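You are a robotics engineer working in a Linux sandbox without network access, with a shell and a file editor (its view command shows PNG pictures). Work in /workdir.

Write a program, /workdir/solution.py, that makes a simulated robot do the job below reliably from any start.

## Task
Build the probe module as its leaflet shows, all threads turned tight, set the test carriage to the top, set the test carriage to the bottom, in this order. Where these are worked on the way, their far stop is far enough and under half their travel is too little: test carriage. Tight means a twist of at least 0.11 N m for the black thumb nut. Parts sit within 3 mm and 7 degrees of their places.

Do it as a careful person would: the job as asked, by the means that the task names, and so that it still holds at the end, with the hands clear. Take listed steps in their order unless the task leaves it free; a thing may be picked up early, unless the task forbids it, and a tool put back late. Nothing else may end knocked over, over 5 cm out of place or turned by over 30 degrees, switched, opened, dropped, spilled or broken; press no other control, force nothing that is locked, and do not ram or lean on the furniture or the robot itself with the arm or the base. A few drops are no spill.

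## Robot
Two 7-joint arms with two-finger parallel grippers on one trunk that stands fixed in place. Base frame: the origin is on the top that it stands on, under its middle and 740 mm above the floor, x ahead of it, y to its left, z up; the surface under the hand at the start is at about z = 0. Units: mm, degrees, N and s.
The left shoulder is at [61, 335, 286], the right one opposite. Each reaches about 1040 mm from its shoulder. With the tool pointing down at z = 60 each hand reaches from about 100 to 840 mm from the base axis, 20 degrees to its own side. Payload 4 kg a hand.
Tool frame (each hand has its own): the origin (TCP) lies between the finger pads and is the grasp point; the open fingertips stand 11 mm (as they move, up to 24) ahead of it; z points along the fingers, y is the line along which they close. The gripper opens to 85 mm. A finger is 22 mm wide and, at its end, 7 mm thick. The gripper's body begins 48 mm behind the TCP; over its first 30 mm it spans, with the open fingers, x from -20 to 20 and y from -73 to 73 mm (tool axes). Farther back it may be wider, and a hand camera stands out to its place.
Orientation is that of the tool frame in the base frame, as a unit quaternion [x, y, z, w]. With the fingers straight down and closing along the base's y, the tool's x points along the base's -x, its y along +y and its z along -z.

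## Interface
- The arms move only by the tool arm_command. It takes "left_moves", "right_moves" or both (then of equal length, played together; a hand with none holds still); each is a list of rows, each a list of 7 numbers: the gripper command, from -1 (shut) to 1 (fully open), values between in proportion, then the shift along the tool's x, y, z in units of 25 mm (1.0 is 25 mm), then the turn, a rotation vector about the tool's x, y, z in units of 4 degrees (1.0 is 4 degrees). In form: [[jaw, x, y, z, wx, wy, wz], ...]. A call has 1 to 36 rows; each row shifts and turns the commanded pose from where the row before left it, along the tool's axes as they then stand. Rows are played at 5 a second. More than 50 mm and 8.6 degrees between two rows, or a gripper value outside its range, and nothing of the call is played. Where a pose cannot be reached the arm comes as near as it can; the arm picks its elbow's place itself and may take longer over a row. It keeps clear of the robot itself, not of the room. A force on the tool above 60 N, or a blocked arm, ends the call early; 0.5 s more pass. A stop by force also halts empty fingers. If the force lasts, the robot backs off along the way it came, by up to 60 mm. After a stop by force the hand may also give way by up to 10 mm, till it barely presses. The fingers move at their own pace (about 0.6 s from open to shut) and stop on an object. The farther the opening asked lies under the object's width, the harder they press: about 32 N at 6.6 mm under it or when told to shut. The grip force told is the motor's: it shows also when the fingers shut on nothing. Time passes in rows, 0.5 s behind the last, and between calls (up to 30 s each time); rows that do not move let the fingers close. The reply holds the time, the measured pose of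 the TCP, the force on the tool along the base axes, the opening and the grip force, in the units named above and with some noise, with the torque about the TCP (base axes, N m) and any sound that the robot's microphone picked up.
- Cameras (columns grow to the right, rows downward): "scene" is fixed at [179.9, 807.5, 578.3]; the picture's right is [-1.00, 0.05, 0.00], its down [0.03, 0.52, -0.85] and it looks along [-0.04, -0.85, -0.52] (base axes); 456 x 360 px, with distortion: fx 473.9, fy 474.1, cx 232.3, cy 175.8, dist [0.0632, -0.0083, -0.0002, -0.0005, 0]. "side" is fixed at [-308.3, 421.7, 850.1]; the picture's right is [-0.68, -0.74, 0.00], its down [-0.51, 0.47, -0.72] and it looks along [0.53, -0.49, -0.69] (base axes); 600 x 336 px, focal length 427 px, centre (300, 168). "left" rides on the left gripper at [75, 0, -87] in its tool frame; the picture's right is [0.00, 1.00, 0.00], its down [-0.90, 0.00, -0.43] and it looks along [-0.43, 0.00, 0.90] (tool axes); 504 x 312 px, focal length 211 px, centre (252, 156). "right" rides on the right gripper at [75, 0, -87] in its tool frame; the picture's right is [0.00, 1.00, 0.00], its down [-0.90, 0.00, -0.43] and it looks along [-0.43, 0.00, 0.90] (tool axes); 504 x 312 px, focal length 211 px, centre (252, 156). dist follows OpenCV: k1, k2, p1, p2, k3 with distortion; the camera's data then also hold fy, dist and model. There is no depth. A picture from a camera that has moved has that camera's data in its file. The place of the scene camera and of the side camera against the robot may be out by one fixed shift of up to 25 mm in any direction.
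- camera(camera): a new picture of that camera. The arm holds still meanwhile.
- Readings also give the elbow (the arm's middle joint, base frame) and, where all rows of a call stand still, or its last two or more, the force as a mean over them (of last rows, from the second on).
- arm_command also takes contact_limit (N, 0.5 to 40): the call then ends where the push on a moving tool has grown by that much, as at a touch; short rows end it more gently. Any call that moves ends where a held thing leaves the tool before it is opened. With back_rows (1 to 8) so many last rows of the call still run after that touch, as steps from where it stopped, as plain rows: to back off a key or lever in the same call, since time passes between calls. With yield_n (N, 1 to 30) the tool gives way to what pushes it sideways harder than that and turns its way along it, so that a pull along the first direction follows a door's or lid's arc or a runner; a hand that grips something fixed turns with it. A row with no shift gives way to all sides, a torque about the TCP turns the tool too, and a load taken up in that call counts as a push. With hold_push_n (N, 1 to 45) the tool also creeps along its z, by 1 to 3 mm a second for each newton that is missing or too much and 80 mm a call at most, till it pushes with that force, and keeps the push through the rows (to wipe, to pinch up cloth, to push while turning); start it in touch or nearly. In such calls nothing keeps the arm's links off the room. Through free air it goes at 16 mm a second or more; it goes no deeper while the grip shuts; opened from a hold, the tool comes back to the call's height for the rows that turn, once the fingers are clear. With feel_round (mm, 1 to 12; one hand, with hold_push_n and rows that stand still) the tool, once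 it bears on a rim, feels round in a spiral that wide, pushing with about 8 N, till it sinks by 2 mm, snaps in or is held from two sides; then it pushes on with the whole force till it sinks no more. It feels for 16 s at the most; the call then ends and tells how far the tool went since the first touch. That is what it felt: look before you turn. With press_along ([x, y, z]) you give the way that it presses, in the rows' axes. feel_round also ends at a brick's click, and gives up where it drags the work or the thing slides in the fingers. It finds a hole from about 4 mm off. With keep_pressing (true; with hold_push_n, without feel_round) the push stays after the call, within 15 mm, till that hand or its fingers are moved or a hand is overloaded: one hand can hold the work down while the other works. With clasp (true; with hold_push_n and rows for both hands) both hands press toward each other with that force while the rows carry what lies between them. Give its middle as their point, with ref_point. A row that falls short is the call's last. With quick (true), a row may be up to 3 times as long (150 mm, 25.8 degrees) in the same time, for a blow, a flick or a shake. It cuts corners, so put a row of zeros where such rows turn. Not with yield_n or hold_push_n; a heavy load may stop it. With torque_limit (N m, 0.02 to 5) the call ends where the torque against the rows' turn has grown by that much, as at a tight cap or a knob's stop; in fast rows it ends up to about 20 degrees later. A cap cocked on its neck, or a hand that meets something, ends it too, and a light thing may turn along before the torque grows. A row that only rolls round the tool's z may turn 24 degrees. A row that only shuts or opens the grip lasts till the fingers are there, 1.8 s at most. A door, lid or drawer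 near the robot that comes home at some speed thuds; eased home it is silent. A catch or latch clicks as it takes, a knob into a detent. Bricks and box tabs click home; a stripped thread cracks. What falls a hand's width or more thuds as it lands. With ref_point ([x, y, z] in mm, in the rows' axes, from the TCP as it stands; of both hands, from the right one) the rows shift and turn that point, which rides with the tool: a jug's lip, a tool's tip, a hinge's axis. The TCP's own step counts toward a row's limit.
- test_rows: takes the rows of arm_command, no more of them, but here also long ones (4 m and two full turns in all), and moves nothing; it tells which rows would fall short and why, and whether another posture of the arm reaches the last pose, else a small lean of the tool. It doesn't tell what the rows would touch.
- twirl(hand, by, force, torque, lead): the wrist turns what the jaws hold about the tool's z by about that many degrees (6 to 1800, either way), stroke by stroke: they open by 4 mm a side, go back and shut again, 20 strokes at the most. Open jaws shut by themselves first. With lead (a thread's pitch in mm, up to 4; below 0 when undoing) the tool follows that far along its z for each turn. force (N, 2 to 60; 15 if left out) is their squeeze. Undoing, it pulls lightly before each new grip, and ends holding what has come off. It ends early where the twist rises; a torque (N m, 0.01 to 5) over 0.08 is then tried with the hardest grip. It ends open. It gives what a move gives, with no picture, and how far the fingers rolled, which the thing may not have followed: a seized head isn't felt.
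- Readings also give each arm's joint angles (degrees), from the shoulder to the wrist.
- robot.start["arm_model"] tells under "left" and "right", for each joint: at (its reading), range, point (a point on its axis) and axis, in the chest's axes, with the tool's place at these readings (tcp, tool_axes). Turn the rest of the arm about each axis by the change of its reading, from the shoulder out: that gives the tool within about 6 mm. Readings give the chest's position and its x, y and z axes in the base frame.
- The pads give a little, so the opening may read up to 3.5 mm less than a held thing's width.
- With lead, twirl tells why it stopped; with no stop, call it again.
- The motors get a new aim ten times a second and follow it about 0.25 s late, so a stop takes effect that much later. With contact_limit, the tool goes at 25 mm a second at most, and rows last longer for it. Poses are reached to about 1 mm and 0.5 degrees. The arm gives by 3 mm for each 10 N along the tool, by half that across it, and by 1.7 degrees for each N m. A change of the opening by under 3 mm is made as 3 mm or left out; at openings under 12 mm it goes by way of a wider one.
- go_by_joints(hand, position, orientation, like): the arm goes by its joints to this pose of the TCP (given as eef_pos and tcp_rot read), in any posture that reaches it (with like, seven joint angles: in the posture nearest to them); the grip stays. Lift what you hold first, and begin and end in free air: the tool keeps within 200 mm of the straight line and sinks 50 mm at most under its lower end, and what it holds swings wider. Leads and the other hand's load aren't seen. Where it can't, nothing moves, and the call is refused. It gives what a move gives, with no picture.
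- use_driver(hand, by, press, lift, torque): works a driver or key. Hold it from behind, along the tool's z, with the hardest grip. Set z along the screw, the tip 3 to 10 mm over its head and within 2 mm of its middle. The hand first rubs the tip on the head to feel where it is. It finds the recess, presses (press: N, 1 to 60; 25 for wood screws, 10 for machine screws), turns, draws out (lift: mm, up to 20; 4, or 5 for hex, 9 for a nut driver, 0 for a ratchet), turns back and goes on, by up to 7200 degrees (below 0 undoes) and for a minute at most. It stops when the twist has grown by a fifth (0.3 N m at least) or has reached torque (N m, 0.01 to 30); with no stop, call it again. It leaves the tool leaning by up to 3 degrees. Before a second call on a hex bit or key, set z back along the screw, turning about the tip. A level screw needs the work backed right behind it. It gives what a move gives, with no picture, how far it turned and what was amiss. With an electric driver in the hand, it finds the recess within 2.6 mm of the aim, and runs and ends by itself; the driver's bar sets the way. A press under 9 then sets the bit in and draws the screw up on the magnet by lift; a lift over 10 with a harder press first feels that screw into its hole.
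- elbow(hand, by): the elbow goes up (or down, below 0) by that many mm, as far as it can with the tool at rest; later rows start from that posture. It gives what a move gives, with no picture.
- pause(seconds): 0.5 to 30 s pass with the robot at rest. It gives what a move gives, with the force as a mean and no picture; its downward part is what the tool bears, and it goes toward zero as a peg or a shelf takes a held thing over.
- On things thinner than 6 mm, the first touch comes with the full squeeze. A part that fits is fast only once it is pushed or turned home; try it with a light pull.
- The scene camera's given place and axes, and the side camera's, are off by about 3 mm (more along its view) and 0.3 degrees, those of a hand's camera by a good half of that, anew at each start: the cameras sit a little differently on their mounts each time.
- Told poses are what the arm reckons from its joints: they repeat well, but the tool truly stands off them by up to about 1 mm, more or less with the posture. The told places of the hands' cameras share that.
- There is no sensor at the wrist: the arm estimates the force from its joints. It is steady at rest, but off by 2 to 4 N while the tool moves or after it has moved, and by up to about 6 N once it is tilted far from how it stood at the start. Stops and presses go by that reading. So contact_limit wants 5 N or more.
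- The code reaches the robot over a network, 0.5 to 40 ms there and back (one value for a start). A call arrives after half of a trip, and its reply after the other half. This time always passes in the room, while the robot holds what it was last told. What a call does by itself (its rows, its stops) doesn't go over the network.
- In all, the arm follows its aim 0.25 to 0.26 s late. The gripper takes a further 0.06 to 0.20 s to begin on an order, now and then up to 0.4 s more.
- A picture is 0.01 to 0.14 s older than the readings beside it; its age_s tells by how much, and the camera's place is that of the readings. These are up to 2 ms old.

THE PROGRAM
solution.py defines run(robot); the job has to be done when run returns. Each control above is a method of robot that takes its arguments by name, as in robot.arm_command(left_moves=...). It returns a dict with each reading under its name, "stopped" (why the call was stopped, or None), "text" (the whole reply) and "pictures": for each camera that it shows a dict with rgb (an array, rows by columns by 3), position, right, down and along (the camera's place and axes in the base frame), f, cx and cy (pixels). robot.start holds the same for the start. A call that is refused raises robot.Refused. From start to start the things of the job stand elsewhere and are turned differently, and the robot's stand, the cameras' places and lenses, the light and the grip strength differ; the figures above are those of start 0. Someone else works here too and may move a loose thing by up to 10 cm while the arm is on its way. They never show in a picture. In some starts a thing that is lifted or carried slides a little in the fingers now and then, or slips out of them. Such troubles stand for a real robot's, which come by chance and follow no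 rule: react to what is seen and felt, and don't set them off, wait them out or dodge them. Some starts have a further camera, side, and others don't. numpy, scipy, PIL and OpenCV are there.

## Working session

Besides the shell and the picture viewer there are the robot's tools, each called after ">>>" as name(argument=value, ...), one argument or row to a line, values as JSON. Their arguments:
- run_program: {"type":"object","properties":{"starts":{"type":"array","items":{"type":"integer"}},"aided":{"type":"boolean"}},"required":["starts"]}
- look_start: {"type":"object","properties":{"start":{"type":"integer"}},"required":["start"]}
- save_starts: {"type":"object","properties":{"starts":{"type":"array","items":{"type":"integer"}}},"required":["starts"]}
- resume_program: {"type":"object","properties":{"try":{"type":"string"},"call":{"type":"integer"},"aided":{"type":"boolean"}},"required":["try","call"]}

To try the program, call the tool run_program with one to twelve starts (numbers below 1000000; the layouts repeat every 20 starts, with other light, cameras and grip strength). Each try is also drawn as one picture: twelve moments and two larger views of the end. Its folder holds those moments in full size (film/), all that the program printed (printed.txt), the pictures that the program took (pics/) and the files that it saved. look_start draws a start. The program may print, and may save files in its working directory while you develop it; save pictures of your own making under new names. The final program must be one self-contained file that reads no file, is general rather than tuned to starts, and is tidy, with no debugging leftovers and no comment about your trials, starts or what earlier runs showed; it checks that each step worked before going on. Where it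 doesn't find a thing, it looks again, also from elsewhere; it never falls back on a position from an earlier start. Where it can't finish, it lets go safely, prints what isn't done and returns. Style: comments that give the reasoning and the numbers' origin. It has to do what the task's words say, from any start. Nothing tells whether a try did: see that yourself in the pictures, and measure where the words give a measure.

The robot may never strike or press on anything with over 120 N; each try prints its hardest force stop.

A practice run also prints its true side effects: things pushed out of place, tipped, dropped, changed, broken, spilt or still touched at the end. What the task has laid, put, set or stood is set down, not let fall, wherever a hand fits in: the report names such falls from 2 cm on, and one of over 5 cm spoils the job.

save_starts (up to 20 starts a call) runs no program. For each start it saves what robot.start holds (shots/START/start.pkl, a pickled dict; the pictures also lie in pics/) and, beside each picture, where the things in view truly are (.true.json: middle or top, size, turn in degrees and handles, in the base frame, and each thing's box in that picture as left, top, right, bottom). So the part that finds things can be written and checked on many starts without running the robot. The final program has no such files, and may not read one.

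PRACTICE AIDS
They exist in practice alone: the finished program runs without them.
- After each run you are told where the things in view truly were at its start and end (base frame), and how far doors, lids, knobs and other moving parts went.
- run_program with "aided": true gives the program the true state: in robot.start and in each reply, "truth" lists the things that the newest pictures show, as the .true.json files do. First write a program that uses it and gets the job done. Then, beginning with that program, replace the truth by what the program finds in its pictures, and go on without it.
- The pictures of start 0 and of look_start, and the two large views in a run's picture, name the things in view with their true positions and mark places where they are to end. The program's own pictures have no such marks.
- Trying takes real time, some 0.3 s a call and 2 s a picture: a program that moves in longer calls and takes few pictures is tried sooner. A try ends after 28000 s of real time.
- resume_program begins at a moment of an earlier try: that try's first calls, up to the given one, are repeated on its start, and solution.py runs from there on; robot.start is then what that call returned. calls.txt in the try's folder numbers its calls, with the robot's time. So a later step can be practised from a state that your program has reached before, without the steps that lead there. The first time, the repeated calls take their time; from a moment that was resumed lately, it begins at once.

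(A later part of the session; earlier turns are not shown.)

```bash
cd /workdir && cat dev/find.py
```

```text
# ----------------------------------------------------------------------------- finding things

# Hue and its leeway in degrees, and the saturation from which it counts; both are taken against the bench's grey.
HUES = {"red": (4, 14, 0.25), "wood": (31, 8, 0.2), "yellow": (36.5, 6, 0.3), "brass": (43.5, 6, 0.3),
        "green": (85, 45, 0.1), "blue": (-138, 25, 0.1), "paper": (27, 35, 0.045)}
# The lightness, against the bench's, at which a grey begins to count, and at which it counts in full.
GREYS = {"black": (0.68, 0.45), "steel": (0.3, 0.55), "white": (1.0, 1.15)}


def ramp(value, none, full):
    return np.clip((value - none) / (full - none), 0, 1)


class Cues:
    """A view read for paints and for level edges, leaving out the pixels that show a known thing."""

    def __init__(self, view, things, floor=0.0):
        self.view = view
        rays = view.rays[1::3, 1::3].reshape(-1, 3)
        spots = view.camera.p + rays * (floor + 8 - view.camera.p[2]) / np.minimum(rays[:, 2:], -0.1)
        bare = (rays[:, 2] < -0.1) & in_sight(view.camera.p, spots, view.own + things)
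        self.bare = cv2.resize(bare.reshape(-1, view.size[0] // 3).astype(np.float32), view.size.tolist())
        grey = np.median(view.rgb[self.bare >= self.bare.max() / 2], axis=0)
        r, g, b = cv2.split(cv2.GaussianBlur(view.rgb, (0, 0), 0.8) / grey)
        self.light, warm, leafy = (r + g + b) / 3, r - (g + b) / 2, 0.866 * (g - b)
        self.hue = np.degrees(np.arctan2(leafy, warm))
        self.saturation = np.hypot(warm, leafy) / (self.light + 0.15)
        self.layers = {}

    def likeness(self, cue, where=...):
        """How much each pixel looks like a paint (0 to 1), or like a level edge with that heading (-1 to 1)."""
        light, saturation = self.light[where], self.saturation[where]
        if cue in HUES:
            hue, leeway, least = HUES[cue]
            return ramp(np.abs(wrap(self.hue[where] - hue)), 1.5 * leeway, leeway / 2) * ramp(saturation, 0.6 * least, 1.3 * least)
        if cue in GREYS:
            return ramp(saturation, 0.25, 0.12) * ramp(light, *GREYS[cue])
        if cue == "odd":
            return np.maximum(ramp(saturation, 0.1, 0.2), ramp(np.abs(light - 1), 0.15, 0.3))
        return self.view.level_grain[where] @ np.float32([np.cos(np.radians(2 * cue)), np.sin(np.radians(2 * cue))])

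    @cached_property
    def crisp(self):
        """The share of sharp edges about each pixel of the bare bench."""
        return cv2.blur(np.linalg.norm(self.view.grain, axis=2) ** 3 * self.bare ** 4, (7, 7))

    def layer(self, cue):
        """The likeness where the bench is bare, and that mask, as one picture."""
        if cue not in self.layers:
            self.layers[cue] = np.dstack([self.likeness(cue) * self.bare, self.bare]).astype(np.float32)
        return self.layers[cue]


def votes(cues, probes, step, size):
    """How well some probes (a point and its cue) are borne out when shifted to each cell of a level grid."""
    total = np.zeros((size[1], size[0], 2), np.float32)
    for picture in cues:
        view = picture.view
        lens = np.array([[view.f, 0, view.centre[0]], [0, view.f, view.centre[1]], [0, 0, 1]]) @ view.camera.R.T
        for point, cue in probes:
            homography = lens @ np.column_stack([step * X, step * Y, point - view.camera.p])
            total += cv2.warpPerspective(picture.layer(cue), homography, size, flags=cv2.WARP_INVERSE_MAP | cv2.INTER_LINEAR)
    return total[..., 0] / (total[..., 1] + 0.4 * len(probes))


def probes_from_above(shape, pose):
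    """The paints that show from above, and two dozen points on the upper level edges with their rough headings."""
    eye = pose.inverse @ (pose.p + 2000 * UP)
    points, ways = shape.outline(eye)
    ways, height = ways @ pose.R.T, (pose @ points)[:, 2] - (pose @ shape.skin)[:, 2].min()
    keep = (shape.hit(eye, points, -0.5).min(1) > 1) & (np.abs(ways[:, 2]) < 0.5) & (height > 0.4 * height.max())
    headings = np.round(np.degrees(np.arctan2(ways[:, 1], ways[:, 0])) / 22.5) % 8 * 22.5
    edges = list(zip(pose @ points[keep], headings[keep]))[::keep.sum() // 24 + 1]
    return [(pose @ point, paint) for point, paint in shape.paints(eye)], edges


def grid_step(shape):
    return 2.5 if shape.radius < 40 else min(shape.radius / 8, 15)


def guesses(cues, shape, rest, yaws, area, count, others):
    """The poses within an area (two corners) at which a shape that rests like this stands out most."""
    step = grid_step(shape)
    size = tuple(int(n) for n in (area[1] - area[0]) / step + 1)
    poses = [Pose([*area[0], 0], turn(UP, yaw)) @ rest for yaw in yaws]
    scores = []
    for pose in poses:
        paints, edges = probes_from_above(shape, pose)
        score = votes(cues, paints, step, size)
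        # Edges are about 3 mm wide in the pictures; a coarser grid would step over them.
        scores.append(np.sqrt(score * np.maximum(votes(cues, edges, step, size), 0)) if step < 3 else score)
    scores = np.array(scores)
    best = scores.max(0)
    best = cv2.GaussianBlur(best, (0, 0), 0.6) - 0.8 * cv2.GaussianBlur(best, (0, 0), 5)
    rows, columns = np.nonzero((best == cv2.dilate(best, np.ones((9, 9)))) & (best > 0.08))
    order = np.argsort(-best[rows, columns])
    peaks = [poses[scores[:, j, i].argmax()].shifted([step * i, step * j, 0]) for j, i in zip(rows[order], columns[order])]
    return [pose for pose in peaks if all(other.distance(pose @ shape.middle) > 0 for other in others)][:count]


def paint_share(thing, cues, others):
    """How far the thing has its own paints, where they show."""
    likeness = []
    for picture in cues:
        found = thing.shape.paints(thing.pose.inverse @ picture.view.camera.p)
        for paint in {paint for _, paint in found}:
            points = thing.pose @ [point for point, its in found if its == paint]
            columns, rows = picture.view.project(points[picture.view.shows(points, others)]).round().astype(int).T
            likeness += picture.likeness(paint, (rows, columns)).tolist()
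    return np.mean(likeness) if likeness else 0.0


def crispness(thing, cues, others):
    """How many sharp edges there are about a thing: over 0.25 for a real one, under 0.2 for a shadow."""
    found = []
    for picture in cues:
        points = thing.pose @ thing.shape.skin
        columns, rows = picture.view.project(points[picture.view.shows(points, others)]).round().astype(int).T
        found += picture.crisp[rows, columns].tolist()
    return np.mean(found) if found else 0.0


def exposure(thing, view, others):
    """The share of a thing that a view shows."""
    return view.shows(thing.pose @ thing.shape.skin, others).mean()


def framed(thing, view):
    """The share of a thing that lies within a picture's borders."""
    return view.inside(view.project(thing.pose @ thing.shape.skin)).mean()


def shows_plainly(view, thing, others):
    """Whether a view would leave no doubt about a thing: it is near, hardly hidden, and not seen edge-on."""
    pixels = cv2.contourArea(cv2.convexHull(view.project(thing.pose @ thing.shape.skin).astype(np.float32)))
    return np.linalg.norm(view.camera.p - thing.middle) < 290 and pixels > 150 and exposure(thing, view, others) > 0.7


def appraise(thing, cues, others, search, swing):
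    """Fits a thing to the six pictures that show it best, and scores (up to 1) how well edges and paints bear it out."""
    shown = np.array([exposure(thing, picture.view, others) for picture in cues])
    worth = shown / [np.linalg.norm(picture.view.camera.p - thing.middle) for picture in cues]
    cues = [cues[i] for i in np.argsort(-worth)[:6] if shown[i]]
    views = [picture.view for picture in cues]
    # A thing that stands has its height from the bench; one that lies may be propped up a little.
    spread = [4, 4, *([0.7, 3, 3] if 20 < thing.pose.tilt < 160 else [0.01] * 3), 5 if swing else 0.01]
    thing.pose = refine(thing, views, others, spread, search=search, swing=swing)
    if search > 10:
        thing.pose = refine(thing, views, others, spread, search=search / 3, swing=swing / 3)
    return match(thing, views, others)[0] * (0.3 + 0.7 * paint_share(thing, cues, others)) * ramp(shown.max(), -0.2, 0.5)


def square(middle, half):
    return np.asarray(middle)[:2] + [[-half], [half]]


def support(point, things):
    """The height of the low thing, if any, that a part stands on at this point: the holder or the column's foot."""
    above, below = np.array([*point[:2], 30.0]), np.array([[*point[:2], 0.0]])
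    share = min(thing.shape.hit(thing.pose.inverse @ above, thing.pose.inverse @ below).min() for thing in things)
    return 30 * max(0.0, 1 - share)


# Scores: a hint is worth a closer look; a part that is seen plainly from nearby scores more than SURE.
HINT, LIKELY, SURE = 0.17, 0.32, 0.42
REACHED = np.array([[-30.0, -480.0], [680.0, 480.0]])    # the part of the bench that the hands reach


class Bench:
    """What is known to be on the bench."""

    def __init__(self, robot_things):
        self.fixed = list(robot_things)
        self.stand = self.carriage = None
        self.seated = []
        self.sightings = []

    def find_stand(self, views):
        """Finds the test stand and the leaflets; tells whether the stand was found."""
        def best(shape, yaws, area, others):
            cues = [Cues(view, others) for view in views]
            found = [Thing(shape, pose) for pose in guesses(cues, shape, Pose(), yaws, area, 3, others)]
            found = [(appraise(thing, cues, others, 30, 12), thing) for thing in found]
            note('big',[(round(float(s),2),t.pose.p.round().tolist(),round(t.pose.yaw,1)) for s,t in found])  #dbg
            found = [(score, thing) for score, thing in found if all(other.distance(thing.middle) > 20 for other in others if other.shape is shape)]
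            score, thing = max(found, key=lambda pair: pair[0], default=(0, None))
            return thing if score > LIKELY else None

        stand = best(STAND, np.arange(0, 360.0, 15), REACHED, self.fixed)
        if stand:
            self.stand = Pose(stand.pose.p * [1, 1, 0], turn(UP, stand.pose.yaw))
            self.carriage = Thing(CARRIAGE, self.stand)
            self.fixed += [Thing(COLUMN, self.stand), Thing(WALL, self.stand)]
            # Leaflets face the robot, and stand partly out of its reach.
            while leaflet := best(LEAFLET, np.arange(-45, 46.0, 15), REACHED * [1.1, 1.55], self.steady):
                self.fixed.append(leaflet)
        return bool(stand)

    @property
    def steady(self):
        return self.fixed + [self.carriage] + self.seated

    @property
    def raised(self):
        return self.carriage.pose.p[2]

    def move_carriage(self, pose):
        change = pose @ self.carriage.pose.inverse
        for thing in [self.carriage] + self.seated:
            thing.pose = change @ thing.pose

    def wanted(self, kind):
        """How many of a kind are yet to be built in."""
        return sum(step[0] is kind for step in STEPS) - sum(part.kind is kind for part in self.seated) + (kind is HOLDER)

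    @property
    def loose(self):
        """The sightings that are believed, best first: none where a better one is, and spare ones only where likely."""
        chosen, ranked = [], sorted(self.sightings, key=lambda part: -part.score)
        for spare in (False, True):
            for part in ranked:
                needed = part.kind is STRANGER or sum(other.kind is part.kind for other in chosen) < self.wanted(part.kind)
                if (needed or spare and part.score > LIKELY) and not any(map(part.overlaps, chosen)):
                    chosen.append(part)
        return chosen

    def things(self, *but):
        return [thing for thing in self.steady + self.loose if thing not in but]

    def best(self, kind):
        return next((part for part in self.loose if part.kind is kind), None)

    def update(self, views, area, sought=None):
        """Reads some views for what stands within an area, in place of what was thought to stand where they show."""
        others, before = self.steady, self.loose

        def in_view(part):
            screens = others + [other for other in before if not other.overlaps(part)]
            within = (area[0] < part.middle[:2]).all() and (part.middle[:2] < area[1]).all()
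            return within and any(framed(part, view) > 0.9 and exposure(part, view, screens) > 0.45 for view in views)

        stale = [part for part in self.sightings if in_view(part)]
        self.sightings = [part for part in self.sightings if part not in stale]
        # The large things go first, since they hide the small ones.
        for kinds in ([HOLDER, COVER], [BUSH, PLUNGER, SPRING, BOARD, MOTOR, WHEEL, TUBE, NUT, STRANGER]):
            cues = [Cues(view, others) for view in views]
            for kind in [kind for kind in kinds if self.wanted(kind) or kind is STRANGER]:
                self.weigh([Part(kind, part.pose) for part in stale if part.kind is kind], cues, others)
                for tipped in (0, *kind.rests):
                    likely = sum(part.kind is kind and part.score > LIKELY for part in self.sightings)
                    if not tipped or kind is sought or likely < self.wanted(kind):
                        self.weigh(self.proposals(kind, tipped, cues, area, others), cues, others)
            others = others + [part for part in self.loose if part.kind in kinds and part.score > LIKELY]

    def confirm(self, part, views):
        """Fits a part to close views; tells whether it is still there in the last, and no other kind fits better."""
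        cues, others = [Cues(view, self.steady) for view in views], self.things(part)
        score = appraise(part, cues, others, 3, 3 if part.lying or part.kind.period else 0)
        foot = Pose([*part.middle[:2], (part.pose @ part.shape.skin)[:, 2].min()])
        rivals = [appraise(Part(kind, foot), cues, others, 5, 0) for kind in (BUSH, PLUNGER, SPRING, WHEEL, TUBE, NUT)
                  if kind is not part.kind and self.wanted(kind)]
        note('  near',round(score,2),np.round(rivals,2),match(part, views[-1:], others),part.middle.round(1),round(part.pose.tilt,1),round(part.pose.yaw,1),true(part.kind.name,part.middle))  #dbg
        return score * self.credit(part) > max([LIKELY, *rivals]) and match(part, views[-1:], others)[0] > score / 2

    def credit(self, part):
        """Next door has look-alikes, which score up to 0.45; what is seen there has to do better than they."""
        return 0.65 if (self.stand.inverse @ part.middle)[1] > NEXT_DOOR else 1.0

    def proposals(self, kind, tipped, cues, area, others):
        if kind is BOARD and not tipped:
            # On edge it shows too little to be searched for, and stands only in its holder.
            return [Part(kind, holder.pose) for holder in others if holder.shape is HOLDER.shape]
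        yaws = np.arange(0, 360 if tipped % 180 else kind.period or 1, 15.0)
        count = (40 if kind is STRANGER else 8) if len(cues) > 2 else (8 if kind is STRANGER else 3)
        poses = guesses(cues, kind.shape, resting(kind, tipped), yaws, area, count, others)
        # One of our parts can only have been stood next door, and at most 100 mm in.
        border = np.inf if kind is STRANGER else NEXT_DOOR + 100 * (not tipped)
        return [Part(kind, pose.shifted(support(pose @ kind.shape.middle, others) * UP))
                for pose in poses if (self.stand.inverse @ pose.p)[1] < border]

    def weigh(self, parts, cues, others):
        """Keeps those of these proposed parts that the pictures bear out."""
        for part in parts:
            plain = any(shows_plainly(picture.view, part, others) for picture in cues)
            if part.kind is STRANGER:
                # It just loses to any part that may be in its place.
                part.score = SURE if plain else HINT
                keep = paint_share(part, cues, others) > 0.65 and crispness(part, cues, others) > 0.22
            else:
                part.score = appraise(part, cues, others, 2 * grid_step(part.shape), 12 if part.lying or part.kind.period else 0)
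                part.score *= self.credit(part) * max(framed(part, picture.view) for picture in cues)
                keep = part.score > (SURE if plain else HINT)
                part.score *= 0.8 if part.lying else 1    # lying, a round part is much like any small block
                if part.score>.25 and len(cues)<3: note('     seen',part.kind.name,part.middle.round(1),round(part.pose.tilt),round(part.pose.yaw),round(part.score,2),plain)  #dbg
            rivals = [other for other in self.sightings if other.kind is part.kind and other.overlaps(part)]
            if keep and all(part.score > other.score for other in rivals):
                self.sightings = [other for other in self.sightings if other not in rivals] + [part]
```

```bash
cd /workdir && cat dev/arm.py dev/dbg.py dev/head.py dev/build.py dev/ed.py
```

```text
# ----------------------------------------------------------------------------- the arms

GIVE = 0.3    # mm that the arm gives for each newton along the tool


class Trouble(Exception):
    """A step did not go as planned."""


class Dropped(Trouble):
    """The hand has lost what it held."""


class Blocked(Trouble):
    """No way was found to do something, and nothing has been moved."""


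class Lost(Trouble):
    """A part is nowhere to be seen, so trying again is no use."""


class Link:
    """The robot and its latest readings."""

    def __init__(self, robot):
        self.robot, self.start, self.readings = robot, robot.start, robot.start

    def call(self, control, **arguments):
        try:
            self.readings = getattr(self.robot, control)(**arguments)
        except self.robot.Refused as refusal:
            raise Trouble(f"{control} was refused: {refusal}") from None
        return self.readings["stopped"]


class Arm:
    """One arm with its hand and camera."""

    FAST = (45, 8)    # mm and degrees a row, just under the controller's limit

    def __init__(self, link, name):
        self.link, self.name = link, name
        start = link.start
        self.chain = Chain(start["arm_model"][name], np.array(start["chest position"], float))
        self.side = np.sign(self.chain.shoulder[1])
        self.asked = 85.0    # the opening last asked for
        self.part = self.grip = None    # what the hand holds, and its pose in the tool frame
        self.busy = False    # whether it is out over the bench
        self.aim = self.pose    # the pose last commanded, which rows count from
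        picture = start["pictures"][name]
        self.nominal = self.pose.inverse @ self.told(picture)
        self.mount = camera_mount([picture], self.nominal)

    def reading(self, what):
        return np.array(self.link.readings[f"{self.name}_{what}"], float)

    @property
    def pose(self):
        return Pose(self.reading("eef_pos"), Rotation.from_quat(self.reading("tcp_rot")).as_matrix())

    @property
    def joints(self):
        return self.reading("joint angles")

    @property
    def force(self):
        return self.reading("wrist_force")

    @property
    def opening(self):
        return float(self.reading("gripper_width"))

    @property
    def hand(self):
        return gripper(int(np.clip(round(self.opening), 0, 85)))

    @staticmethod
    def told(picture):
        axes = np.array([picture["right"], picture["down"], picture["along"]]).T
        return Pose(picture["position"], Rotation.from_matrix(axes).as_matrix())

    @property
    def load(self):
        """What the hand holds, in the tool frame."""
        return self.part and Thing(self.part.shape, self.grip)

    def look(self):
        picture = self.link.robot.camera(camera=self.name)["pictures"][self.name]
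        tool = self.told(picture) @ self.nominal.inverse
        view = View(picture, tool @ self.mount, [Thing(self.hand, tool)])
        view.tool = tool
        return view

    def play(self, poses, rest=1, **options):
        """One row to each pose, then rows that stand still, so that the readings after them are settled."""
        jaw, rows = self.asked / 42.5 - 1, []
        for pose in poses:
            step = self.aim.inverse @ pose
            twist = Rotation.from_matrix(step.R).as_rotvec(degrees=True)
            rows.append([jaw, *(step.p / 25).round(6).tolist(), *(twist / 4).round(6).tolist()])
            self.aim = pose
        rows += [[jaw, 0, 0, 0, 0, 0, 0]] * rest
        for first in range(0, len(rows), 36):
            stopped = self.call("arm_command", **{f"{self.name}_moves": rows[first:first + 36]}, **options)
            if stopped:
                return stopped
        return None

    def call(self, control, **arguments):
        stopped = self.link.call(control, **arguments)
        if stopped:
            self.aim = self.pose
        if stopped and self.part and "left the tool" in stopped:
            raise Dropped(f"the {self.part.kind.name} slipped out of the fingers")
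        return stopped

    def slide(self, *stations, pace=FAST):
        """Goes straight from station to station through free air."""
        for _ in range(2):
            poses = [self.aim]
            for station in stations:
                poses += poses[-1].way_to(station, *pace)
            stopped = self.play(poses[1:])
            if stopped:
                raise Trouble(f"the {self.name} arm was stopped: {stopped}")
            if np.linalg.norm(self.pose.p - self.aim.p) < 2:
                return
            # After a push, the pose that rows count from is not exactly known; in free air it is the measured one.
            note('   resync',(self.pose.p-self.aim.p).round(1))  #dbg
            self.aim, stations = self.pose, stations[-1:]
        if np.linalg.norm(self.pose.p - stations[-1].p) > 5:
            raise Trouble(f"the {self.name} arm fell short")

    def feel_to(self, *legs, limit=8):
        """Goes along legs (a pose, and mm a row to there) till it touches something; tells whether it did."""
        poses = [self.aim]
        for station, step in legs:
            poses += poses[-1].way_to(station, step, 8)
        return bool(self.play(poses[1:], contact_limit=limit))

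    def press(self, force, rows=5, **options):
        """Pushes straight down with this force."""
        if self.pose.tilt < 178:
            options["press_along"] = (-UP @ self.aim.R).tolist()
        self.play([], rest=rows, hold_push_n=force, **options)
        self.aim = self.pose.shifted(-GIVE * max(self.force[2], 0) * UP)

    def ease(self):
        """Takes all strain off, so that the hand does not spring when it opens: it is told to be where it is."""
        before = self.pose, self.force  #dbg
        self.go(self.pose, self.joints)
        self.play([])
        note('  ease',(self.pose.p-before[0].p).round(1),before[1],self.force)  #dbg

    def go(self, pose, posture):
        stopped = self.call("go_by_joints", hand=self.name, position=pose.p.tolist(),
                            orientation=Rotation.from_matrix(pose.R).as_quat().tolist(), like=posture.tolist())
        if stopped:
            raise Trouble(f"the {self.name} arm was stopped: {stopped}")
        self.aim = pose

    def swing(self, goal):
        """Goes to a posture by the joints; a long way in pieces, since the tool may not leave the straight line by much."""
        postures = np.linspace(self.joints, goal, int(np.abs(goal - self.joints)[:6].max() / 70) + 2)[1:]
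        for posture, p, R in zip(postures, *self.chain.forward(postures)[:2]):
            self.go(Pose(p, R), posture)

    def set_opening(self, opening):
        self.asked = float(opening)
        return self.play([], rest=2)

    def limbs(self, postures):
        """Balls of about LIMB mm along the upper arm, the forearm and the wrist, for each posture."""
        tcp, tool, points, _ = self.chain.forward(postures)
        corners = [points[:, 1], points[:, 3], points[:, 5], tcp - 190 * tool[:, :, 2]]
        shares = [np.linspace(0.4, 1, 6), np.linspace(0.15, 1, 7), np.linspace(0.25, 1, 4)]
        return np.concatenate([a[:, None] + t[:, None] * (b - a)[:, None] for a, b, t in zip(corners, corners[1:], shares)], 1)

    def as_things(self):
        """The arm as it stands, for the other one to keep clear of."""
        balls = self.limbs(self.joints)[0]
        limbs = Shape([rod(50, z - 45, z + 45, at=(x, y)) for x, y, z in balls], 100)
        return [Thing(limbs, Pose()), Thing(self.hand, self.pose)]


# ----------------------------------------------------------------------------- planning moves

LIMB = np.repeat([50.0, 46.0, 40.0], [6, 7, 4])
SPARE = 15.0    # the gap that is kept on the way from place to place
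ROOM = 8.0    # and at the places where such a way begins or ends
LOOSE_TOP = 52.0    # loose things are up to 61 mm high and may have been moved anywhere; with SPARE, the hand passes over them all
PARKED = np.array([0.0, -10, 0, 65, 0, 105, 140])    # high up before the shoulder, clear of the other arm's work
SWIVELS = np.arange(-75.0, 76, 15)    # of the elbow about the line from shoulder to wrist; 0 is elbow up


def limb_gaps(arm, postures, things):
    balls = arm.limbs(postures)
    gap = balls[..., 2].copy()
    for thing in things:
        if thing.shape.radius > 40:
            gap = np.minimum(gap, thing.distance(balls))
    return (gap - LIMB).min(1)


def reach(arm, routes, things, start=None):
    """For each route (a list of tool poses), the posture to begin it in, and a cost in seconds; inf where there is none.

    Rows keep the elbow near its swivel, so a route is checked with one swivel throughout.
    """
    count, stations = len(routes), len(routes[0])
    p = np.repeat([pose.p for route in routes for pose in route], len(SWIVELS), 0)
    R = np.repeat([pose.R for route in routes for pose in route], len(SWIVELS), 0)
    q, error = arm.chain.postures(p, R, np.tile(SWIVELS, count * stations))
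    slack = np.minimum(q - arm.chain.range[:, 0], arm.chain.range[:, 1] - q).min(1)
    good = (error < 2) & (slack > 4) & (q[:, 3] > 20)
    gap = np.zeros(len(q))
    if good.any():
        gap[good] = limb_gaps(arm, q[good], things)
    strain = np.where(good & (gap > 8), 0.4 * np.maximum(15 - slack, 0) + 0.15 * np.maximum(30 - gap, 0), np.inf)
    q = q.reshape(count, stations, len(SWIVELS), 7)
    cost = strain.reshape(q.shape[:3]).max(1) + np.abs(SWIVELS) / 30
    cost[(np.abs(np.diff(q, axis=1)) > 50).any((1, 3))] = np.inf
    cost += np.abs(q[:, 0] - (arm.joints if start is None else start)).max(-1) / 40
    best = cost.argmin(1)
    return q[np.arange(count), 0, best], cost[np.arange(count), best]


def hand_gaps(shape, poses, things, load=None, floor=0.0):
    """The gap between the hand (and a `load` in its frame) and the floor or the nearest thing, at each tool pose."""
    gap = np.minimum(clearance(shape, poses, things), [(pose @ shape.skin)[:, 2].min() - floor for pose in poses])
    if load:
        gap = np.minimum(gap, hand_gaps(load.shape, [pose @ load.pose for pose in poses], things, floor=floor))
    return gap


def gaps(arm, postures, things):
    """The gap between the arm, with its hand and load, and the nearest thing, in each posture."""
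    tools = [Pose(p, R) for p, R in zip(*arm.chain.forward(postures)[:2])]
    return np.minimum(hand_gaps(arm.hand, tools, things, arm.load, LOOSE_TOP), limb_gaps(arm, postures, things))


def way_is_clear(arm, a, b, things):
    """Whether the arm passes from one posture to another, all joints moving evenly, with SPARE mm to spare."""
    postures = np.linspace(a, b, int(np.abs(b - a).max() / 3) + 3)
    gap, height = gaps(arm, postures, things), arm.chain.forward(postures)[0][:, 2]
    # An end that is nearer than that to something is left or reached without coming nearer still.
    steps = 0.5 * np.arange(len(gap))
    wanted = np.minimum(SPARE, np.minimum(gap[0] + steps, gap[-1] + steps[::-1]) - 1)
    return bool((gap >= wanted).all() and height.min() > min(height[0], height[-1]) - 40)


def travel(arm, goal, things):
    """Takes the arm to a posture: directly, or else by the shortest clear way through postures scattered above the line."""
    start = arm.joints
    if not way_is_clear(arm, start, goal, things):
        random = np.random.default_rng(0)
        seeds = start + np.clip(random.uniform(-0.5, 1.5, (60, 1)), 0, 1) * (goal - start)
        tcp, tool = arm.chain.forward(seeds)[:2]
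        shifts = random.uniform([-150, -150, 40], [100, 150, 280], (60, 3)) * random.uniform(0.3, 1, (60, 1))
        spares, _ = arm.chain.settle(seeds, tcp + shifts, tool, rounds=8)
        spares = np.vstack([spares, PARKED, [*PARKED[:6], start[6]], [*PARKED[:6], goal[6]]])
        spares = np.clip(spares, arm.chain.range[:, 0] + 4, arm.chain.range[:, 1] - 4)
        nodes = np.vstack([start, goal, spares[gaps(arm, spares, things) > SPARE]])
        # A stop on the way takes as long as 25 degrees of swing.
        lengths = cdist(nodes, nodes, "chebyshev") + 0.2 * cdist(nodes, nodes) + 25
        lengths[0, 1] = lengths[1, 0] = np.inf
        clear = lru_cache(None)(lambda i, j: way_is_clear(arm, nodes[i], nodes[j], things))
        while True:
            before = dijkstra(lengths, indices=1, return_predecessors=True)[1]
            if before[0] < 0:
                raise Trouble(f"there is no clear way for the {arm.name} arm")
            way = [0]
            while way[-1] != 1:
                way.append(before[way[-1]])
            blocked = next(((i, j) for i, j in zip(way, way[1:]) if not clear(i, j)), None)
            if not blocked:
                break
            lengths[blocked] = lengths[blocked[::-1]] = np.inf
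        for i in way[1:-1]:
            arm.swing(nodes[i])
    arm.swing(goal)



# A way of doing something: its cost in seconds, the tool poses that it passes, and the opening of the fingers meanwhile.
Option = namedtuple("Option", "cost route opening")
Plan = namedtuple("Plan", "cost route opening arm posture")
TIGHT = 0.8    # the least gap that the hand may be planned to pass with


def along(route):
    return route[:1] + [pose for a, b in zip(route, route[1:]) for pose in a.way_to(b, 15, 10)]


def cheapest(options, arms, things, further=lambda arm, option: 0.0):
    """The cheapest option that one of the arms can follow with its hand clear, or None; `further` tells further costs."""
    best, worthwhile = None, np.inf
    options = sorted(options, key=lambda option: option.cost)
    for first in range(0, len(options), 48):
        batch = []
        for opening in {option.opening for option in options[first:first + 48]}:
            alike = [option for option in options[first:first + 48] if option.opening == opening and option.cost < worthwhile]
            if alike:
                batch += compress(alike, hand_gaps(gripper(opening), [option.route[-1] for option in alike], things) > TIGHT)
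        plans = []
        for arm in arms if batch else ():
            postures, costs = reach(arm, [option.route for option in batch], things)
            plans += [(option, Plan(option.cost + cost + 3 * (not arm.busy), option.route, option.opening, arm, posture))
                      for option, posture, cost in zip(batch, postures, costs) if np.isfinite(cost)]
        for option, plan in sorted(plans, key=lambda pair: pair[1].cost):
            if best and plan.cost >= best.cost or option.cost >= worthwhile:
                continue
            hand, poses = gripper(plan.opening), along(plan.route)
            gap = clearance(hand, poses, things)
            if gap.min() > TIGHT and gap[0] > ROOM and hand_gaps(hand, poses, []).min() > TIGHT:
                cost = plan.cost + np.interp(gap.min(), [0, 3, 7], [12, 3, 0]) + further(plan.arm, plan)
                if cost < (best.cost if best else np.inf):
                    # A dearer option is not likely to save more than half of what this one costs in getting there.
                    best, worthwhile = plan._replace(cost=cost), (option.cost + cost) / 2
    return best
import time as _time
np.set_printoptions(precision=2,suppress=True,linewidth=200)
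class DBG: link=None; truth=[]; t0=_time.process_time(); calls=0
def note(*a):
    with open('log.txt','a') as f: print(f"[{DBG.link.readings['time'] if DBG.link else 0:6.1f} {_time.process_time()-DBG.t0:4.0f} #{DBG.calls}]",*a,file=f)
def true(word,near=None):
    T=[t for t in DBG.truth if word.split()[-1] in t['name'] and t.get('centre') is not None]
    if near is not None: T=sorted(T,key=lambda t:np.linalg.norm(np.subtract(t['centre'],near)))[:1]
    return [(t['centre'],t.get('tilt'),t.get('yaw'),t.get('now')) for t in T]
def brief(r): return ' | '.join(l for l in r['text'].splitlines() if not l.startswith(('left_','right_','chest','time','left joint','right joint')))[:260]
class Spy:
    def __init__(s,robot): s.robot=robot; s.start=robot.start; s.Refused=robot.Refused
    def __getattr__(s,name):
        def f(**k):
            try: r=getattr(s.robot,name)(**k)
            except s.Refused as e: note('  REFUSED',name,e); raise
            DBG.calls+=1
            if DBG.calls>MAX_CALLS or DBG.calls>DBG.step+170: raise SystemExit('practice: too many calls')
            if name=='camera': T=r.get('truth',[]); DBG.truth=T['things'] if isinstance(T,dict) else T
            elif brief(r) not in('','taken'): note('   >',name,brief(r))
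            return r
        return f
import pickle as _pickle
RESUME=None
MAX_TROUBLES=3; MAX_CALLS=900; DBG.troubles=0
DBG.job=None; DBG.step=1e9
def keep(name,d):
    with open(name+'.pkl','ab') as f: _pickle.dump(d,f)
def _named():
    G=globals(); N={k:v for k,v in G.items() if isinstance(v,(Shape,Kind,type)) and k not in('Rotation','cached_property')}
    N.update({k+'.shape':v.shape for k,v in G.items() if isinstance(v,Kind)}); N['link']=DBG.link; return N
def save(job,left):
    ids={id(v):k for k,v in _named().items()}
    class P(_pickle.Pickler):
        def persistent_id(s,o): return ids.get(id(o))
    try:
        with open(f'state_{DBG.calls}.pkl','wb') as f: P(f,0).dump((job.__dict__,left,DBG.calls))
    except Exception as e: note('nosave',e)
    note('STEP',left); DBG.step=DBG.calls
def restore(robot):
    if not RESUME: return None
    DBG.link=Link(Spy(robot)); N=_named()
    class U(_pickle.Unpickler):
        def persistent_load(s,k): return N[k]
    DBG.job,left,DBG.calls=U(open(RESUME,'rb')).load()
    return DBG.job,left
"""Builds the probe module on its test stand, then runs the test carriage to the top and to the bottom."""

from collections import namedtuple
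from contextlib import suppress
from functools import cached_property, lru_cache
from itertools import compress

import cv2
import numpy as np
from scipy.sparse.csgraph import dijkstra
from scipy.spatial.distance import cdist
from scipy.spatial.transform import Rotation

import sys,re
args=sys.argv[1:]; final='final' in args; res=[a for a in args if a.endswith('.pkl')]; mods=[a for a in args if a!='final' and a not in res] or ['job']
src=''.join(open(f'/workdir/dev/{m}.py').read() for m in ['head']+([] if final else ['dbg'])+['geom','chain','models','see','find','arm']+mods)
if final: src=''.join(l for l in src.splitlines(True) if not l.rstrip().endswith('#dbg'))
if res: src=src.replace('RESUME=None',f'RESUME="/workdir/{res[0]}"')
open('/workdir/solution.py','w').write(src); compile(src,'s','exec'); print(len(src.splitlines()),'lines')
def sub(f,a,b,n=1):
    f='/workdir/dev/'+f+'.py'; s=open(f).read(); assert s.count(a)>=1,(f,a); assert n==0 or s.count(a)==1,('many',a); open(f,'w').write(s.replace(a,b))
```

```bash
cd /workdir && cat dev/models.py dev/chain.py; cat dev/see.py
```

```text
# ----------------------------------------------------------------------------- what there is
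# All sizes were measured on the things themselves, in close pictures from the hand cameras.

# The test stand's frame has its origin on the bench under the middle of the carriage's plate, x toward the column.
PLATE, STUD_TOP, STUD_X = 55.0, 132.0, 49.0
HOLE_X, SLOT_X, POCKET_X = -24.4, -3.2, 21.0
HANDLE = np.array([84.0, -58.0, 51.0])
TRAVEL = 150.0
NEXT_DOOR = 280.0    # from this y on, beyond a line of tape, lies somebody else's kit

CARRIAGE = Shape([
    box(-64, 64, -31, 31, 45, PLATE),
    box(SLOT_X - 4.1, SLOT_X + 4.1, -21.2, 21.2, PLATE, 64, well=(1.3, 18.4)),
    box(POCKET_X - 17.4, POCKET_X + 17.4, -17.4, 17.4, PLATE, 61.5, well=(14.4, 14.4)),
    rod(3.1, PLATE, STUD_TOP, at=(-STUD_X, 0)),
    rod(3.1, PLATE, STUD_TOP, at=(STUD_X, 0)),
    box(64, 112.4, -20.3, 20.3, 45, 54),
    box(112.4, 133.7, -39.5, 39.5, 45, 103, "black"),
    rod(7.7, 33.8, 77.3, "red", at=HANDLE[[0, 2]], axes=turn(X, 90)),
], 2.5, marks=[(ring(7.15, PLATE, 1.5)[0] + HOLE_X * X, ring(7.15, PLATE, 1.5)[1])])

COLUMN = Shape([
    box(95.5, 170, -60, 60, 0, 9.6, "black"),
    box(141, 158, -25, 25, 9.6, 275, "black"),
    box(112.4, 163.5, -42, 42, 275, 283.5, "black"),
    rod(5, 9.6, 275, at=(125, 28)),
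    rod(5, 9.6, 275, at=(125, -28)),
], 4)

STAND = Shape(CARRIAGE.solids + COLUMN.solids, 4)

# The stand is bolted to its bench, half a metre from the wall that the bench ends at.
WALL = Shape([box(-700, 600, -600, -500, 0, 1200)], 400)

# A card that leans back by 30 degrees from its foot.
LEAFLET = Shape([box(0, 2, -210, 210, 0, 306, "paper", axes=turn(Y, 30))], 8)

# What the robot itself has on the bench, in the base frame: the mast with its bracket, and the arms' feet.
MAST = Shape([rod(54, 0, 70), box(-80, 72, -54, 54, 70, 104), box(-300, 10, -35, 35, 104, 900)], 15)
ARM_FOOT = Shape([rod(56, -290, 55)], 15)

# A part's frame has its origin in the middle of its underside and is turned as the stand's is once it is in place.
# The fingers close along its y axis, on the first solid of its shape.
#   period: the turn that leaves it the same (0 for a round one)
#   rests: the other ways it can lie on the bench, as degrees by which it is tipped about its y axis
#   low: how far down the fingertips may go, so that they stay clear of the plate when it is home
#   seat, mouth: the height of its origin when home, and when it first meets what takes it
#   push: the force that brings it home, in N
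Kind = namedtuple("Kind", "name shape period rests low seat mouth push", defaults=[(), 0, 0, 0, 0])

BUSH = Kind("guide bush", Shape([rod(10.8, 10, 20, "brass", bore=4.4), rod(6.7, 0, 10, "brass")]),
            0, (90, 180), 12, PLATE - 10, PLATE, 15)
PLUNGER = Kind("plunger", Shape([rod(8.8, 34.3, 44.3, "red"), rod(3.9, 0, 34.3), rod(3.4, 44.3, 56)]),
               0, (84,), 36, PLATE - 24.3, PLATE + 10, 6)
SPRING = Kind("spring", Shape([rod(6.1, 0, 34, "blue", bore=4.7)]),
              0, (90,), 10, PLATE + 20, PLATE + 32, 5)
BOARD = Kind("sensor board", Shape([box(-0.8, 0.8, -18, 18, 0, 40, "green"), box(-2, 2, -6, 6, 19, 31, "black")]),
             360, (90,), 19, PLATE, 64, 15)
MOTOR = Kind("motor", Shape([box(-13.4, 13.4, -13.4, 13.4, 5.5, 24, "black"), box(-13.6, 13.6, -13.6, 13.6, 24, 30, "steel"),
                             box(-13.6, 13.6, -13.6, 13.6, 0, 5.5), rod(2.5, 30, 42)]),
             90, (90,), 13, PLATE, 61.5, 12)
WHEEL = Kind("encoder wheel", Shape([rod(10.5, 0, 11.5, "yellow", bore=2.7)]),
             0, (90,), 2.5, PLATE + 33, PLATE + 42, 28)
TUBE = Kind("spacer tube", Shape([rod(7.45, 0, 58, "steel", bore=3.75)]),
            0, (90,), 34, PLATE, STUD_TOP, 6)
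COVER = Kind("cover", Shape([box(-62, 62, -28, 28, 0, 60.7, "white")], 2.5,
                            [(ring(3.7, 60.7, 1)[0] + x * X, ring(3.7, 60.7, 1)[1]) for x in (-STUD_X, STUD_X)]),
             180, (), 38, PLATE, STUD_TOP - 58, 8)
# A nut slides 10 mm down its stud before the thread takes; turning then brings it onto the cover.
NUT = Kind("thumb nut", Shape([rod(9.7, 0, 14, "black", bore=3.2)]),
           0, (90,), 3, STUD_TOP - 10, STUD_TOP, 5)
NUT_TIGHT, THREAD_PITCH = PLATE + 60.7, 1.0

# The wooden holder's frame is that of the sensor board that stands in it.
HOLDER = Kind("holder", Shape([
    box(-96, -60, -18, 18, 0, 24, "wood"),
    box(-60, -7.7, -18, 18, 0, 5.3, "wood"),
    box(-7.7, 7.7, -25, 25, 0, 14, "wood", well=(2.4, 19.9)),
], 2.5, marks=[(ring(4.9, 24, 1.5)[0] - 78 * X, ring(4.9, 24, 1.5)[1])]), 360, (), 5)

# Whatever else stands about, such as the small modules of the kit next door.
STRANGER = Kind("other thing", Shape([rod(14, 0, 28, "odd")], 3), 0)

# The leaflet's steps 2 to 10: each part, and how far along the plate it goes.
STEPS = [(BUSH, HOLE_X), (PLUNGER, HOLE_X), (SPRING, HOLE_X), (BOARD, SLOT_X), (MOTOR, POCKET_X), (WHEEL, POCKET_X),
         (TUBE, STUD_X), (TUBE, -STUD_X), (COVER, 0.0), (NUT, STUD_X), (NUT, -STUD_X)]


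def width(kind):
    return 2 * kind.shape.solids[0].half[1]


def resting(kind, tipped=0):
    """The pose of a part that rests on the bench at the origin, tipped by so many degrees."""
    pose = Pose(R=turn(Y, float(tipped)))
    middle = pose @ kind.shape.middle
    return pose.shifted([-middle[0] * bool(tipped), 0, -(pose @ kind.shape.skin)[:, 2].min()])


class Part(Thing):
    """A part, or a sighting of one with its score."""

    def __init__(self, kind, pose, score=0.0):
        super().__init__(kind.shape, pose)
        self.kind, self.score = kind, score

    @property
    def lying(self):
        return 20 < self.pose.tilt < 160

    def overlaps(self, other):
        """Whether the two cannot both be there."""
        apart = np.linalg.norm(self.middle - other.middle)
        if apart < 10 or np.linalg.norm(self.pose @ self.shape.centre[0] - other.pose @ other.shape.centre[0]) < 10:
            return True
        return apart < 70 and min(self.distance(other.middle), other.distance(self.middle)) < 3


def fingertip(opening):
    """How far the fingertips stand ahead of the TCP: the fingers swing on links of 57.5 mm."""
    return np.sqrt(57.5 ** 2 - (opening / 2 - 5.7) ** 2) - 33


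@lru_cache(None)
def gripper(opening):
    """The hand in the tool frame: pads, knuckles and linkage, then the body, its plug, the camera and the wrist's camera."""
    h, t = opening / 2, fingertip(opening)
    solids = []
    for side in (1, -1):
        solids += [box(-11, 11, side * h, side * (h + 7), t - 37.5, t),
                   box(-9, 9, side * (h + 7), side * (h + 13), t - 40, t - 15),
                   box(-20, 20, side * (h + 1), side * (h + 16), -60, t - 37),
                   box(-14, 14, side * (h + 16), side * (h + 32), -70, t - 42)]
    wide = max(63, h + 32)
    solids += [box(-20, 20, -wide, wide, -100, -48), rod(38, -190, -100), box(-55, -30, -17, 17, -116, -80),
               box(65, 98, -12, 12, -112, -80), box(38, 65, -8, 8, -126, -98), box(38, 81, -45, 45, -163, -135)]
    return Shape(solids, 6)


# ----------------------------------------------------------------------------- kinematics

class Chain:
    """Kinematics of one arm, from the model that the robot tells at the start."""

    def __init__(self, model, chest):
        self.at = np.array(model["at"], float)
        self.range = np.array(model["range"], float)
        self.points = np.array(model["point"], float) + chest
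        self.axes = unit(model["axis"])
        self.tcp = np.array(model["tcp"], float) + chest
        self.tool = Rotation.from_matrix(np.array(model["tool_axes"], float).T).as_matrix()
        self.shoulder = self.points[1]
        self.upper = np.linalg.norm(self.points[3] - self.points[1])
        self.fore = np.linalg.norm(self.points[5] - self.points[3])
        self.hand = np.linalg.norm(self.tcp - self.points[5])
        self.sense = -np.sign(self.axes[0, 2])

    def forward(self, q):
        q = np.atleast_2d(q)
        R = np.broadcast_to(np.eye(3), (len(q), 3, 3))
        t = np.zeros((len(q), 3))
        points, axes = [], []
        for j in range(7):
            points.append(R @ self.points[j] + t)
            axes.append(R @ self.axes[j])
            R = R @ turn(self.axes[j], q[:, j] - self.at[j])
            t = points[-1] - R @ self.points[j]
        return R @ self.tcp + t, R @ self.tool, np.stack(points, 1), np.stack(axes, 1)

    def settle(self, q, p, R, rounds=4):
        q = np.array(np.atleast_2d(q), float)
        for i in range(rounds + 1):
            tcp, tool, points, axes = self.forward(q)
            error = np.hstack([p - tcp, 300 * Rotation.from_matrix(R @ tool.transpose(0, 2, 1)).as_rotvec()])
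            if i < rounds:
                J = np.concatenate([np.cross(axes, tcp[:, None] - points), 300 * axes], 2)
                step = J @ np.linalg.solve(J.transpose(0, 2, 1) @ J + 25 * np.eye(6), error[..., None])
                q += np.clip(np.degrees(step[..., 0]), -15, 15)
        return q, np.linalg.norm(error, axis=1)

    def postures(self, p, R, swivel):
        z = R[:, :, 2]
        reach = p - self.hand * z - self.shoulder
        d = np.linalg.norm(reach, axis=1, keepdims=True)
        n = reach / d
        along = np.clip((d ** 2 + self.upper ** 2 - self.fore ** 2) / (2 * d), -self.upper, self.upper - 1)
        up = unit(UP - n * n[:, 2:])
        s = np.radians(swivel)[:, None]
        elbow = n * along + np.sqrt(self.upper ** 2 - along ** 2) * (np.cos(s) * up + np.sin(s) * np.cross(n, up))
        u, f = unit(elbow), unit(reach - elbow)
        a2, a4, a6 = unit(np.cross(UP, u)), unit(np.cross(u, f)), unit(np.cross(f, z))

        def between(a, b, about):
            return np.degrees(np.arctan2((np.cross(a, b) * about).sum(-1), (a * b).sum(-1)))

        k = self.sense
        q = np.stack([between(np.array([0.0, 1, 0]), a2, -k * UP), between(UP, u, a2), between(a2, a4, k * u),
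                      between(u, f, a4), between(a4, a6, k * f), between(f, z, a6),
                      wrap(between(a6, R[:, :, 1], k * z) + 180)], 1)
        back = np.abs(q[:, 2]) > 100
        q[back, :3] = wrap(q[back, :3] * [1, -1, 1] + [180, 0, 180])
        return self.settle(q, p, R)


# ----------------------------------------------------------------------------- seeing

def finger_edges():
    """The sharp edges of the wide-open fingers and of the palm, in the tool frame."""
    lines = [((11, 44, 7.6), (11, 49, 7.6)), ((-9, 42.85, 11.15), (7, 42.85, 11.2)), ((-11, 42.85, -24), (-11, 42.85, 8)),
             ((11, 44.2, -24), (11, 44.15, 7)), ((11, 49.4, -24), (11, 49.4, 0)), ((11, 45, -26.45), (11, 49, -26.45)),
             ((12, 8.5, -49.6), (12, 14.5, -49.6)), ((12, 1.5, -51.25), (12, 6.5, -49.9))]
    return joined([stroke(np.multiply(a, [1, side, 1]), np.multiply(b, [1, side, 1]), 1.2) for a, b in lines for side in (1, -1)])


def in_sight(eye, points, things):
    """Which points can be seen from an eye past these things."""
    seen = np.ones(len(points), bool)
    if things and len(points):
        middles = np.array([thing.middle for thing in things]) - eye
        along = np.maximum(middles @ unit(points - eye).T, 0)
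        passing = (middles ** 2).sum(1)[:, None] - along ** 2
        for thing, near in zip(things, passing < np.square([[thing.shape.radius + 2] for thing in things])):
            near &= seen
            if near.any():
                back = thing.pose.inverse
                seen[near] = thing.shape.hit(back @ eye, back @ points[near], 0.7).min(1) > 1
    return seen


Edges = namedtuple("Edges", "points pixels normals")


class View:
    """A picture, the true place of the camera that took it, and the hand that shows in it."""

    def __init__(self, picture, camera, own=()):
        self.rgb, self.camera, self.own = np.asarray(picture["rgb"], np.float32), camera, list(own)
        self.f = picture["f"]
        self.centre = np.array([picture["cx"], picture["cy"]]) - 0.5    # the told centre counts from the pixels' corner
        self.size = np.array(self.rgb.shape[1::-1])

    def project(self, points):
        local = (points - self.camera.p) @ self.camera.R
        return local[..., :2] / np.maximum(local[..., 2:], 1) * self.f + self.centre

    def inside(self, pixels):
        return ((pixels > 3) & (pixels < self.size - 4)).all(-1)

    def shows(self, points, others=()):
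        """Which points lie in the picture with neither the hand nor one of the other things before them."""
        seen = self.inside(self.project(points))
        seen[seen] = in_sight(self.camera.p, points[seen], [*self.own, *others])
        return seen

    def edges(self, points, ways):
        """Edge points in the picture; those of edges that point at the camera are left out."""
        pixels = self.project(points)
        along = self.project(points + 0.1 * ways) - pixels
        keep = np.linalg.norm(along, axis=1) * np.linalg.norm(points - self.camera.p, axis=1) > 0.03 * self.f
        return Edges(points[keep], pixels[keep], unit(along[keep])[:, ::-1] * [1, -1])

    def outline(self, thing, others=()):
        eye = thing.pose.inverse @ self.camera.p
        points, ways = thing.shape.outline(eye)
        seen = thing.shape.hit(eye, points).min(1) > 1
        points, ways = thing.pose @ points[seen], ways[seen] @ thing.pose.R.T
        seen = self.shows(points, others)
        return self.edges(points[seen], ways[seen])

    @cached_property
    def gradient(self):
        smooth = cv2.GaussianBlur(self.rgb, (0, 0), 0.6)
        return cv2.Scharr(smooth, -1, 1, 0) / 32, cv2.Scharr(smooth, -1, 0, 1) / 32

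    @cached_property
    def faint(self):
        """The gradient below which an edge is not told from grain and soft shadows: three times the usual one."""
        gx, gy = self.gradient
        return float(np.sqrt(9 * np.median((gx * gx + gy * gy).sum(2)) + 4))

    @cached_property
    def grain(self):
        """The edge direction at each pixel as (cos, sin) of twice its angle, fading where the edge is faint."""
        gx, gy = self.gradient
        xx, yy, xy = (gx * gx).sum(2), (gy * gy).sum(2), (gx * gy).sum(2)
        return np.dstack([xx - yy, 2 * xy]) / (xx + yy + self.faint ** 2)[..., None]

    @cached_property
    def rays(self):
        """The sight line of each pixel, in the base frame."""
        pixels = (np.dstack(np.meshgrid(*map(np.arange, self.size))) - self.centre) / self.f
        return (pixels @ self.camera.R[:, :2].T + self.camera.z).astype(np.float32)

    @cached_property
    def level_grain(self):
        """The same for the heading that each pixel's edge has in the room if it is a level one."""
        across = np.arctan2(self.grain[..., 1], self.grain[..., 0]) / 2
        along = np.dstack([-np.sin(across), np.cos(across)]) @ self.camera.R[:, :2].T
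        level = along * self.rays[..., 2:] - self.rays * along[..., 2:]
        twice = 2 * np.arctan2(level[..., 1], level[..., 0])
        return (np.dstack([np.cos(twice), np.sin(twice)]) * np.linalg.norm(self.grain, axis=2, keepdims=True)).astype(np.float32)

    def agreement(self, edges, shifts):
        """For each shift of a thing, how well (-1 to 1) each of its edge points lies on an edge of its own direction."""
        nx, ny = edges.normals.T
        found = sample(self.grain, self.project(edges.points + shifts[:, None]))
        return found[..., 0] * (nx * nx - ny * ny) + found[..., 1] * 2 * nx * ny

    def offsets(self, edges, reach):
        """How far along its normal each point has to go to the picture's nearest edge, and how sure that edge is."""
        steps = np.arange(-reach - 0.5, reach + 0.6, 0.25)
        where = edges.pixels[:, None] + steps[:, None] * edges.normals[:, None]
        gx, gy = (sample(g, where, cv2.INTER_CUBIC) for g in self.gradient)
        nx, ny = edges.normals.T[..., None, None]
        across, along = np.linalg.norm(gx * nx + gy * ny, axis=2), np.linalg.norm(gx * ny - gy * nx, axis=2)
        middle = across[:, 2:-2]
        peak = (middle >= across[:, 1:-3]) & (middle > across[:, 3:-1]) & (middle > 2 * along[:, 2:-2])
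        merit = peak * np.sqrt(middle) * np.exp(-(steps[2:-2] / reach) ** 2)
        best = merit.argmax(1) + 2
        before, top, after = (across[np.arange(len(best)), best + k] for k in (-2, 0, 2))
        between = np.clip((before - after) / 2 / np.minimum(before - 2 * top + after, -1e-6), -1, 1)
        return steps[best] + between / 2, (merit.max(1) > 0) * top ** 2 / (top ** 2 + 4 * self.faint ** 2)


def sample(image, pixels, how=cv2.INTER_LINEAR):
    return cv2.remap(image, pixels.astype(np.float32), None, how)


def fit(pose, edges_at, views, spread, axes=np.eye(3), reaches=(3, 2, 1.5, 1.5)):
    """Moves a pose till the edges that `edges_at(pose, view)` gives lie on the pictures' edges.

    `spread` is how far off the pose may be: mm along the `axes`, then degrees about them.
    """
    prior = np.diag(1 / np.square(spread, dtype=float))
    step = np.zeros(6)
    fitted = pose
    for reach in reaches:
        normal, pull = prior.copy(), -prior @ step
        for view in views:
            edges = edges_at(fitted, view)
            if len(edges.points) < 4:
                continue
            offset, sure = view.offsets(edges, reach)
            # An edge is good to 0.3 px, and some four neighbouring points share their error.
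            weight = sure / (1 + (offset / (0.3 * reach)) ** 2) ** 2 / (4 * 0.3 ** 2)
            local = view.camera.inverse @ edges.points
            slope = np.column_stack([edges.normals, -(edges.normals * local[:, :2]).sum(1) / local[:, 2]])
            slope = slope * view.f / local[:, 2:] @ view.camera.R.T
            jacobian = np.hstack([slope @ axes, np.radians(np.cross(edges.points - fitted.p, slope) @ axes)])
            normal += jacobian.T @ (jacobian * weight[:, None])
            pull += jacobian.T @ (weight * offset)
        step += np.linalg.solve(normal, pull)
        fitted = Pose(pose.p + axes @ step[:3], turn(axes @ step[3:], 1) @ pose.R)
    return fitted


def camera_mount(pictures, nominal):
    """Where a hand's camera truly sits on the tool, from where the open fingers show in its pictures."""
    points, ways = finger_edges()
    points, ways = nominal.inverse @ points, ways @ nominal.R
    views = [View(picture, Pose()) for picture in pictures]
    # The mount is off by about 1 mm across the view, 2 mm along it and 0.1 degrees.
    shifts = lattice(np.arange(-4, 4.1, 0.5), np.arange(-4, 4.1, 0.5), np.arange(-7, 7.1))
    score = sum(view.agreement(view.edges(points, ways), shifts).mean(1) for view in views)
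    seen = fit(Pose(shifts[score.argmax()]), lambda pose, view: view.edges(pose @ points, ways), views,
               [1, 1, 2, 0.1, 0.1, 0.1])
    return nominal @ seen.inverse


def match(thing, views, others=(), shifts=np.zeros((1, 3))):
    """For each shift of a thing, the share of its outline that the pictures bear out; a mere glimpse counts for less."""
    total, count = np.zeros(len(shifts)), 0
    for view in views:
        edges = view.outline(thing, others)
        n = len(edges.points)
        if n:
            every = n // 60 + 1 if len(shifts) > 1 else 1
            total += n * view.agreement(Edges(*(column[::every] for column in edges)), shifts).mean(1)
            count += n
    return total / max(count, 50)


def refine(thing, views, others, spread, axes=np.eye(3), search=4.0, swing=0.0):
    """The thing's pose by these pictures, looked for within `search` mm and `swing` degrees of its present one."""
    step = max(0.8, search / 6)
    shifts = lattice(*[np.arange(-search, search + 0.1, step) if s > 1 else [0] for s in spread[:3]]) @ axes.T
    turns = int(np.radians(swing) * thing.shape.radius / step / 1.5)
    tries = []
    for yaw in np.arange(-turns, turns + 1) * swing / max(turns, 1):
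        turned = turn(axes[:, 2], yaw) @ thing.pose.R
        pose = Pose(thing.middle - turned @ thing.shape.middle, turned)
        scores = match(Thing(thing.shape, pose), views, others, shifts) - 1e-4 * (np.linalg.norm(shifts, axis=1) + abs(yaw))
        tries.append((scores.max(), pose.shifted(shifts[scores.argmax()])))
    start = max(tries, key=lambda t: t[0])[1]
    return fit(start, lambda pose, view: view.outline(Thing(thing.shape, pose), others), views, spread, axes)
```

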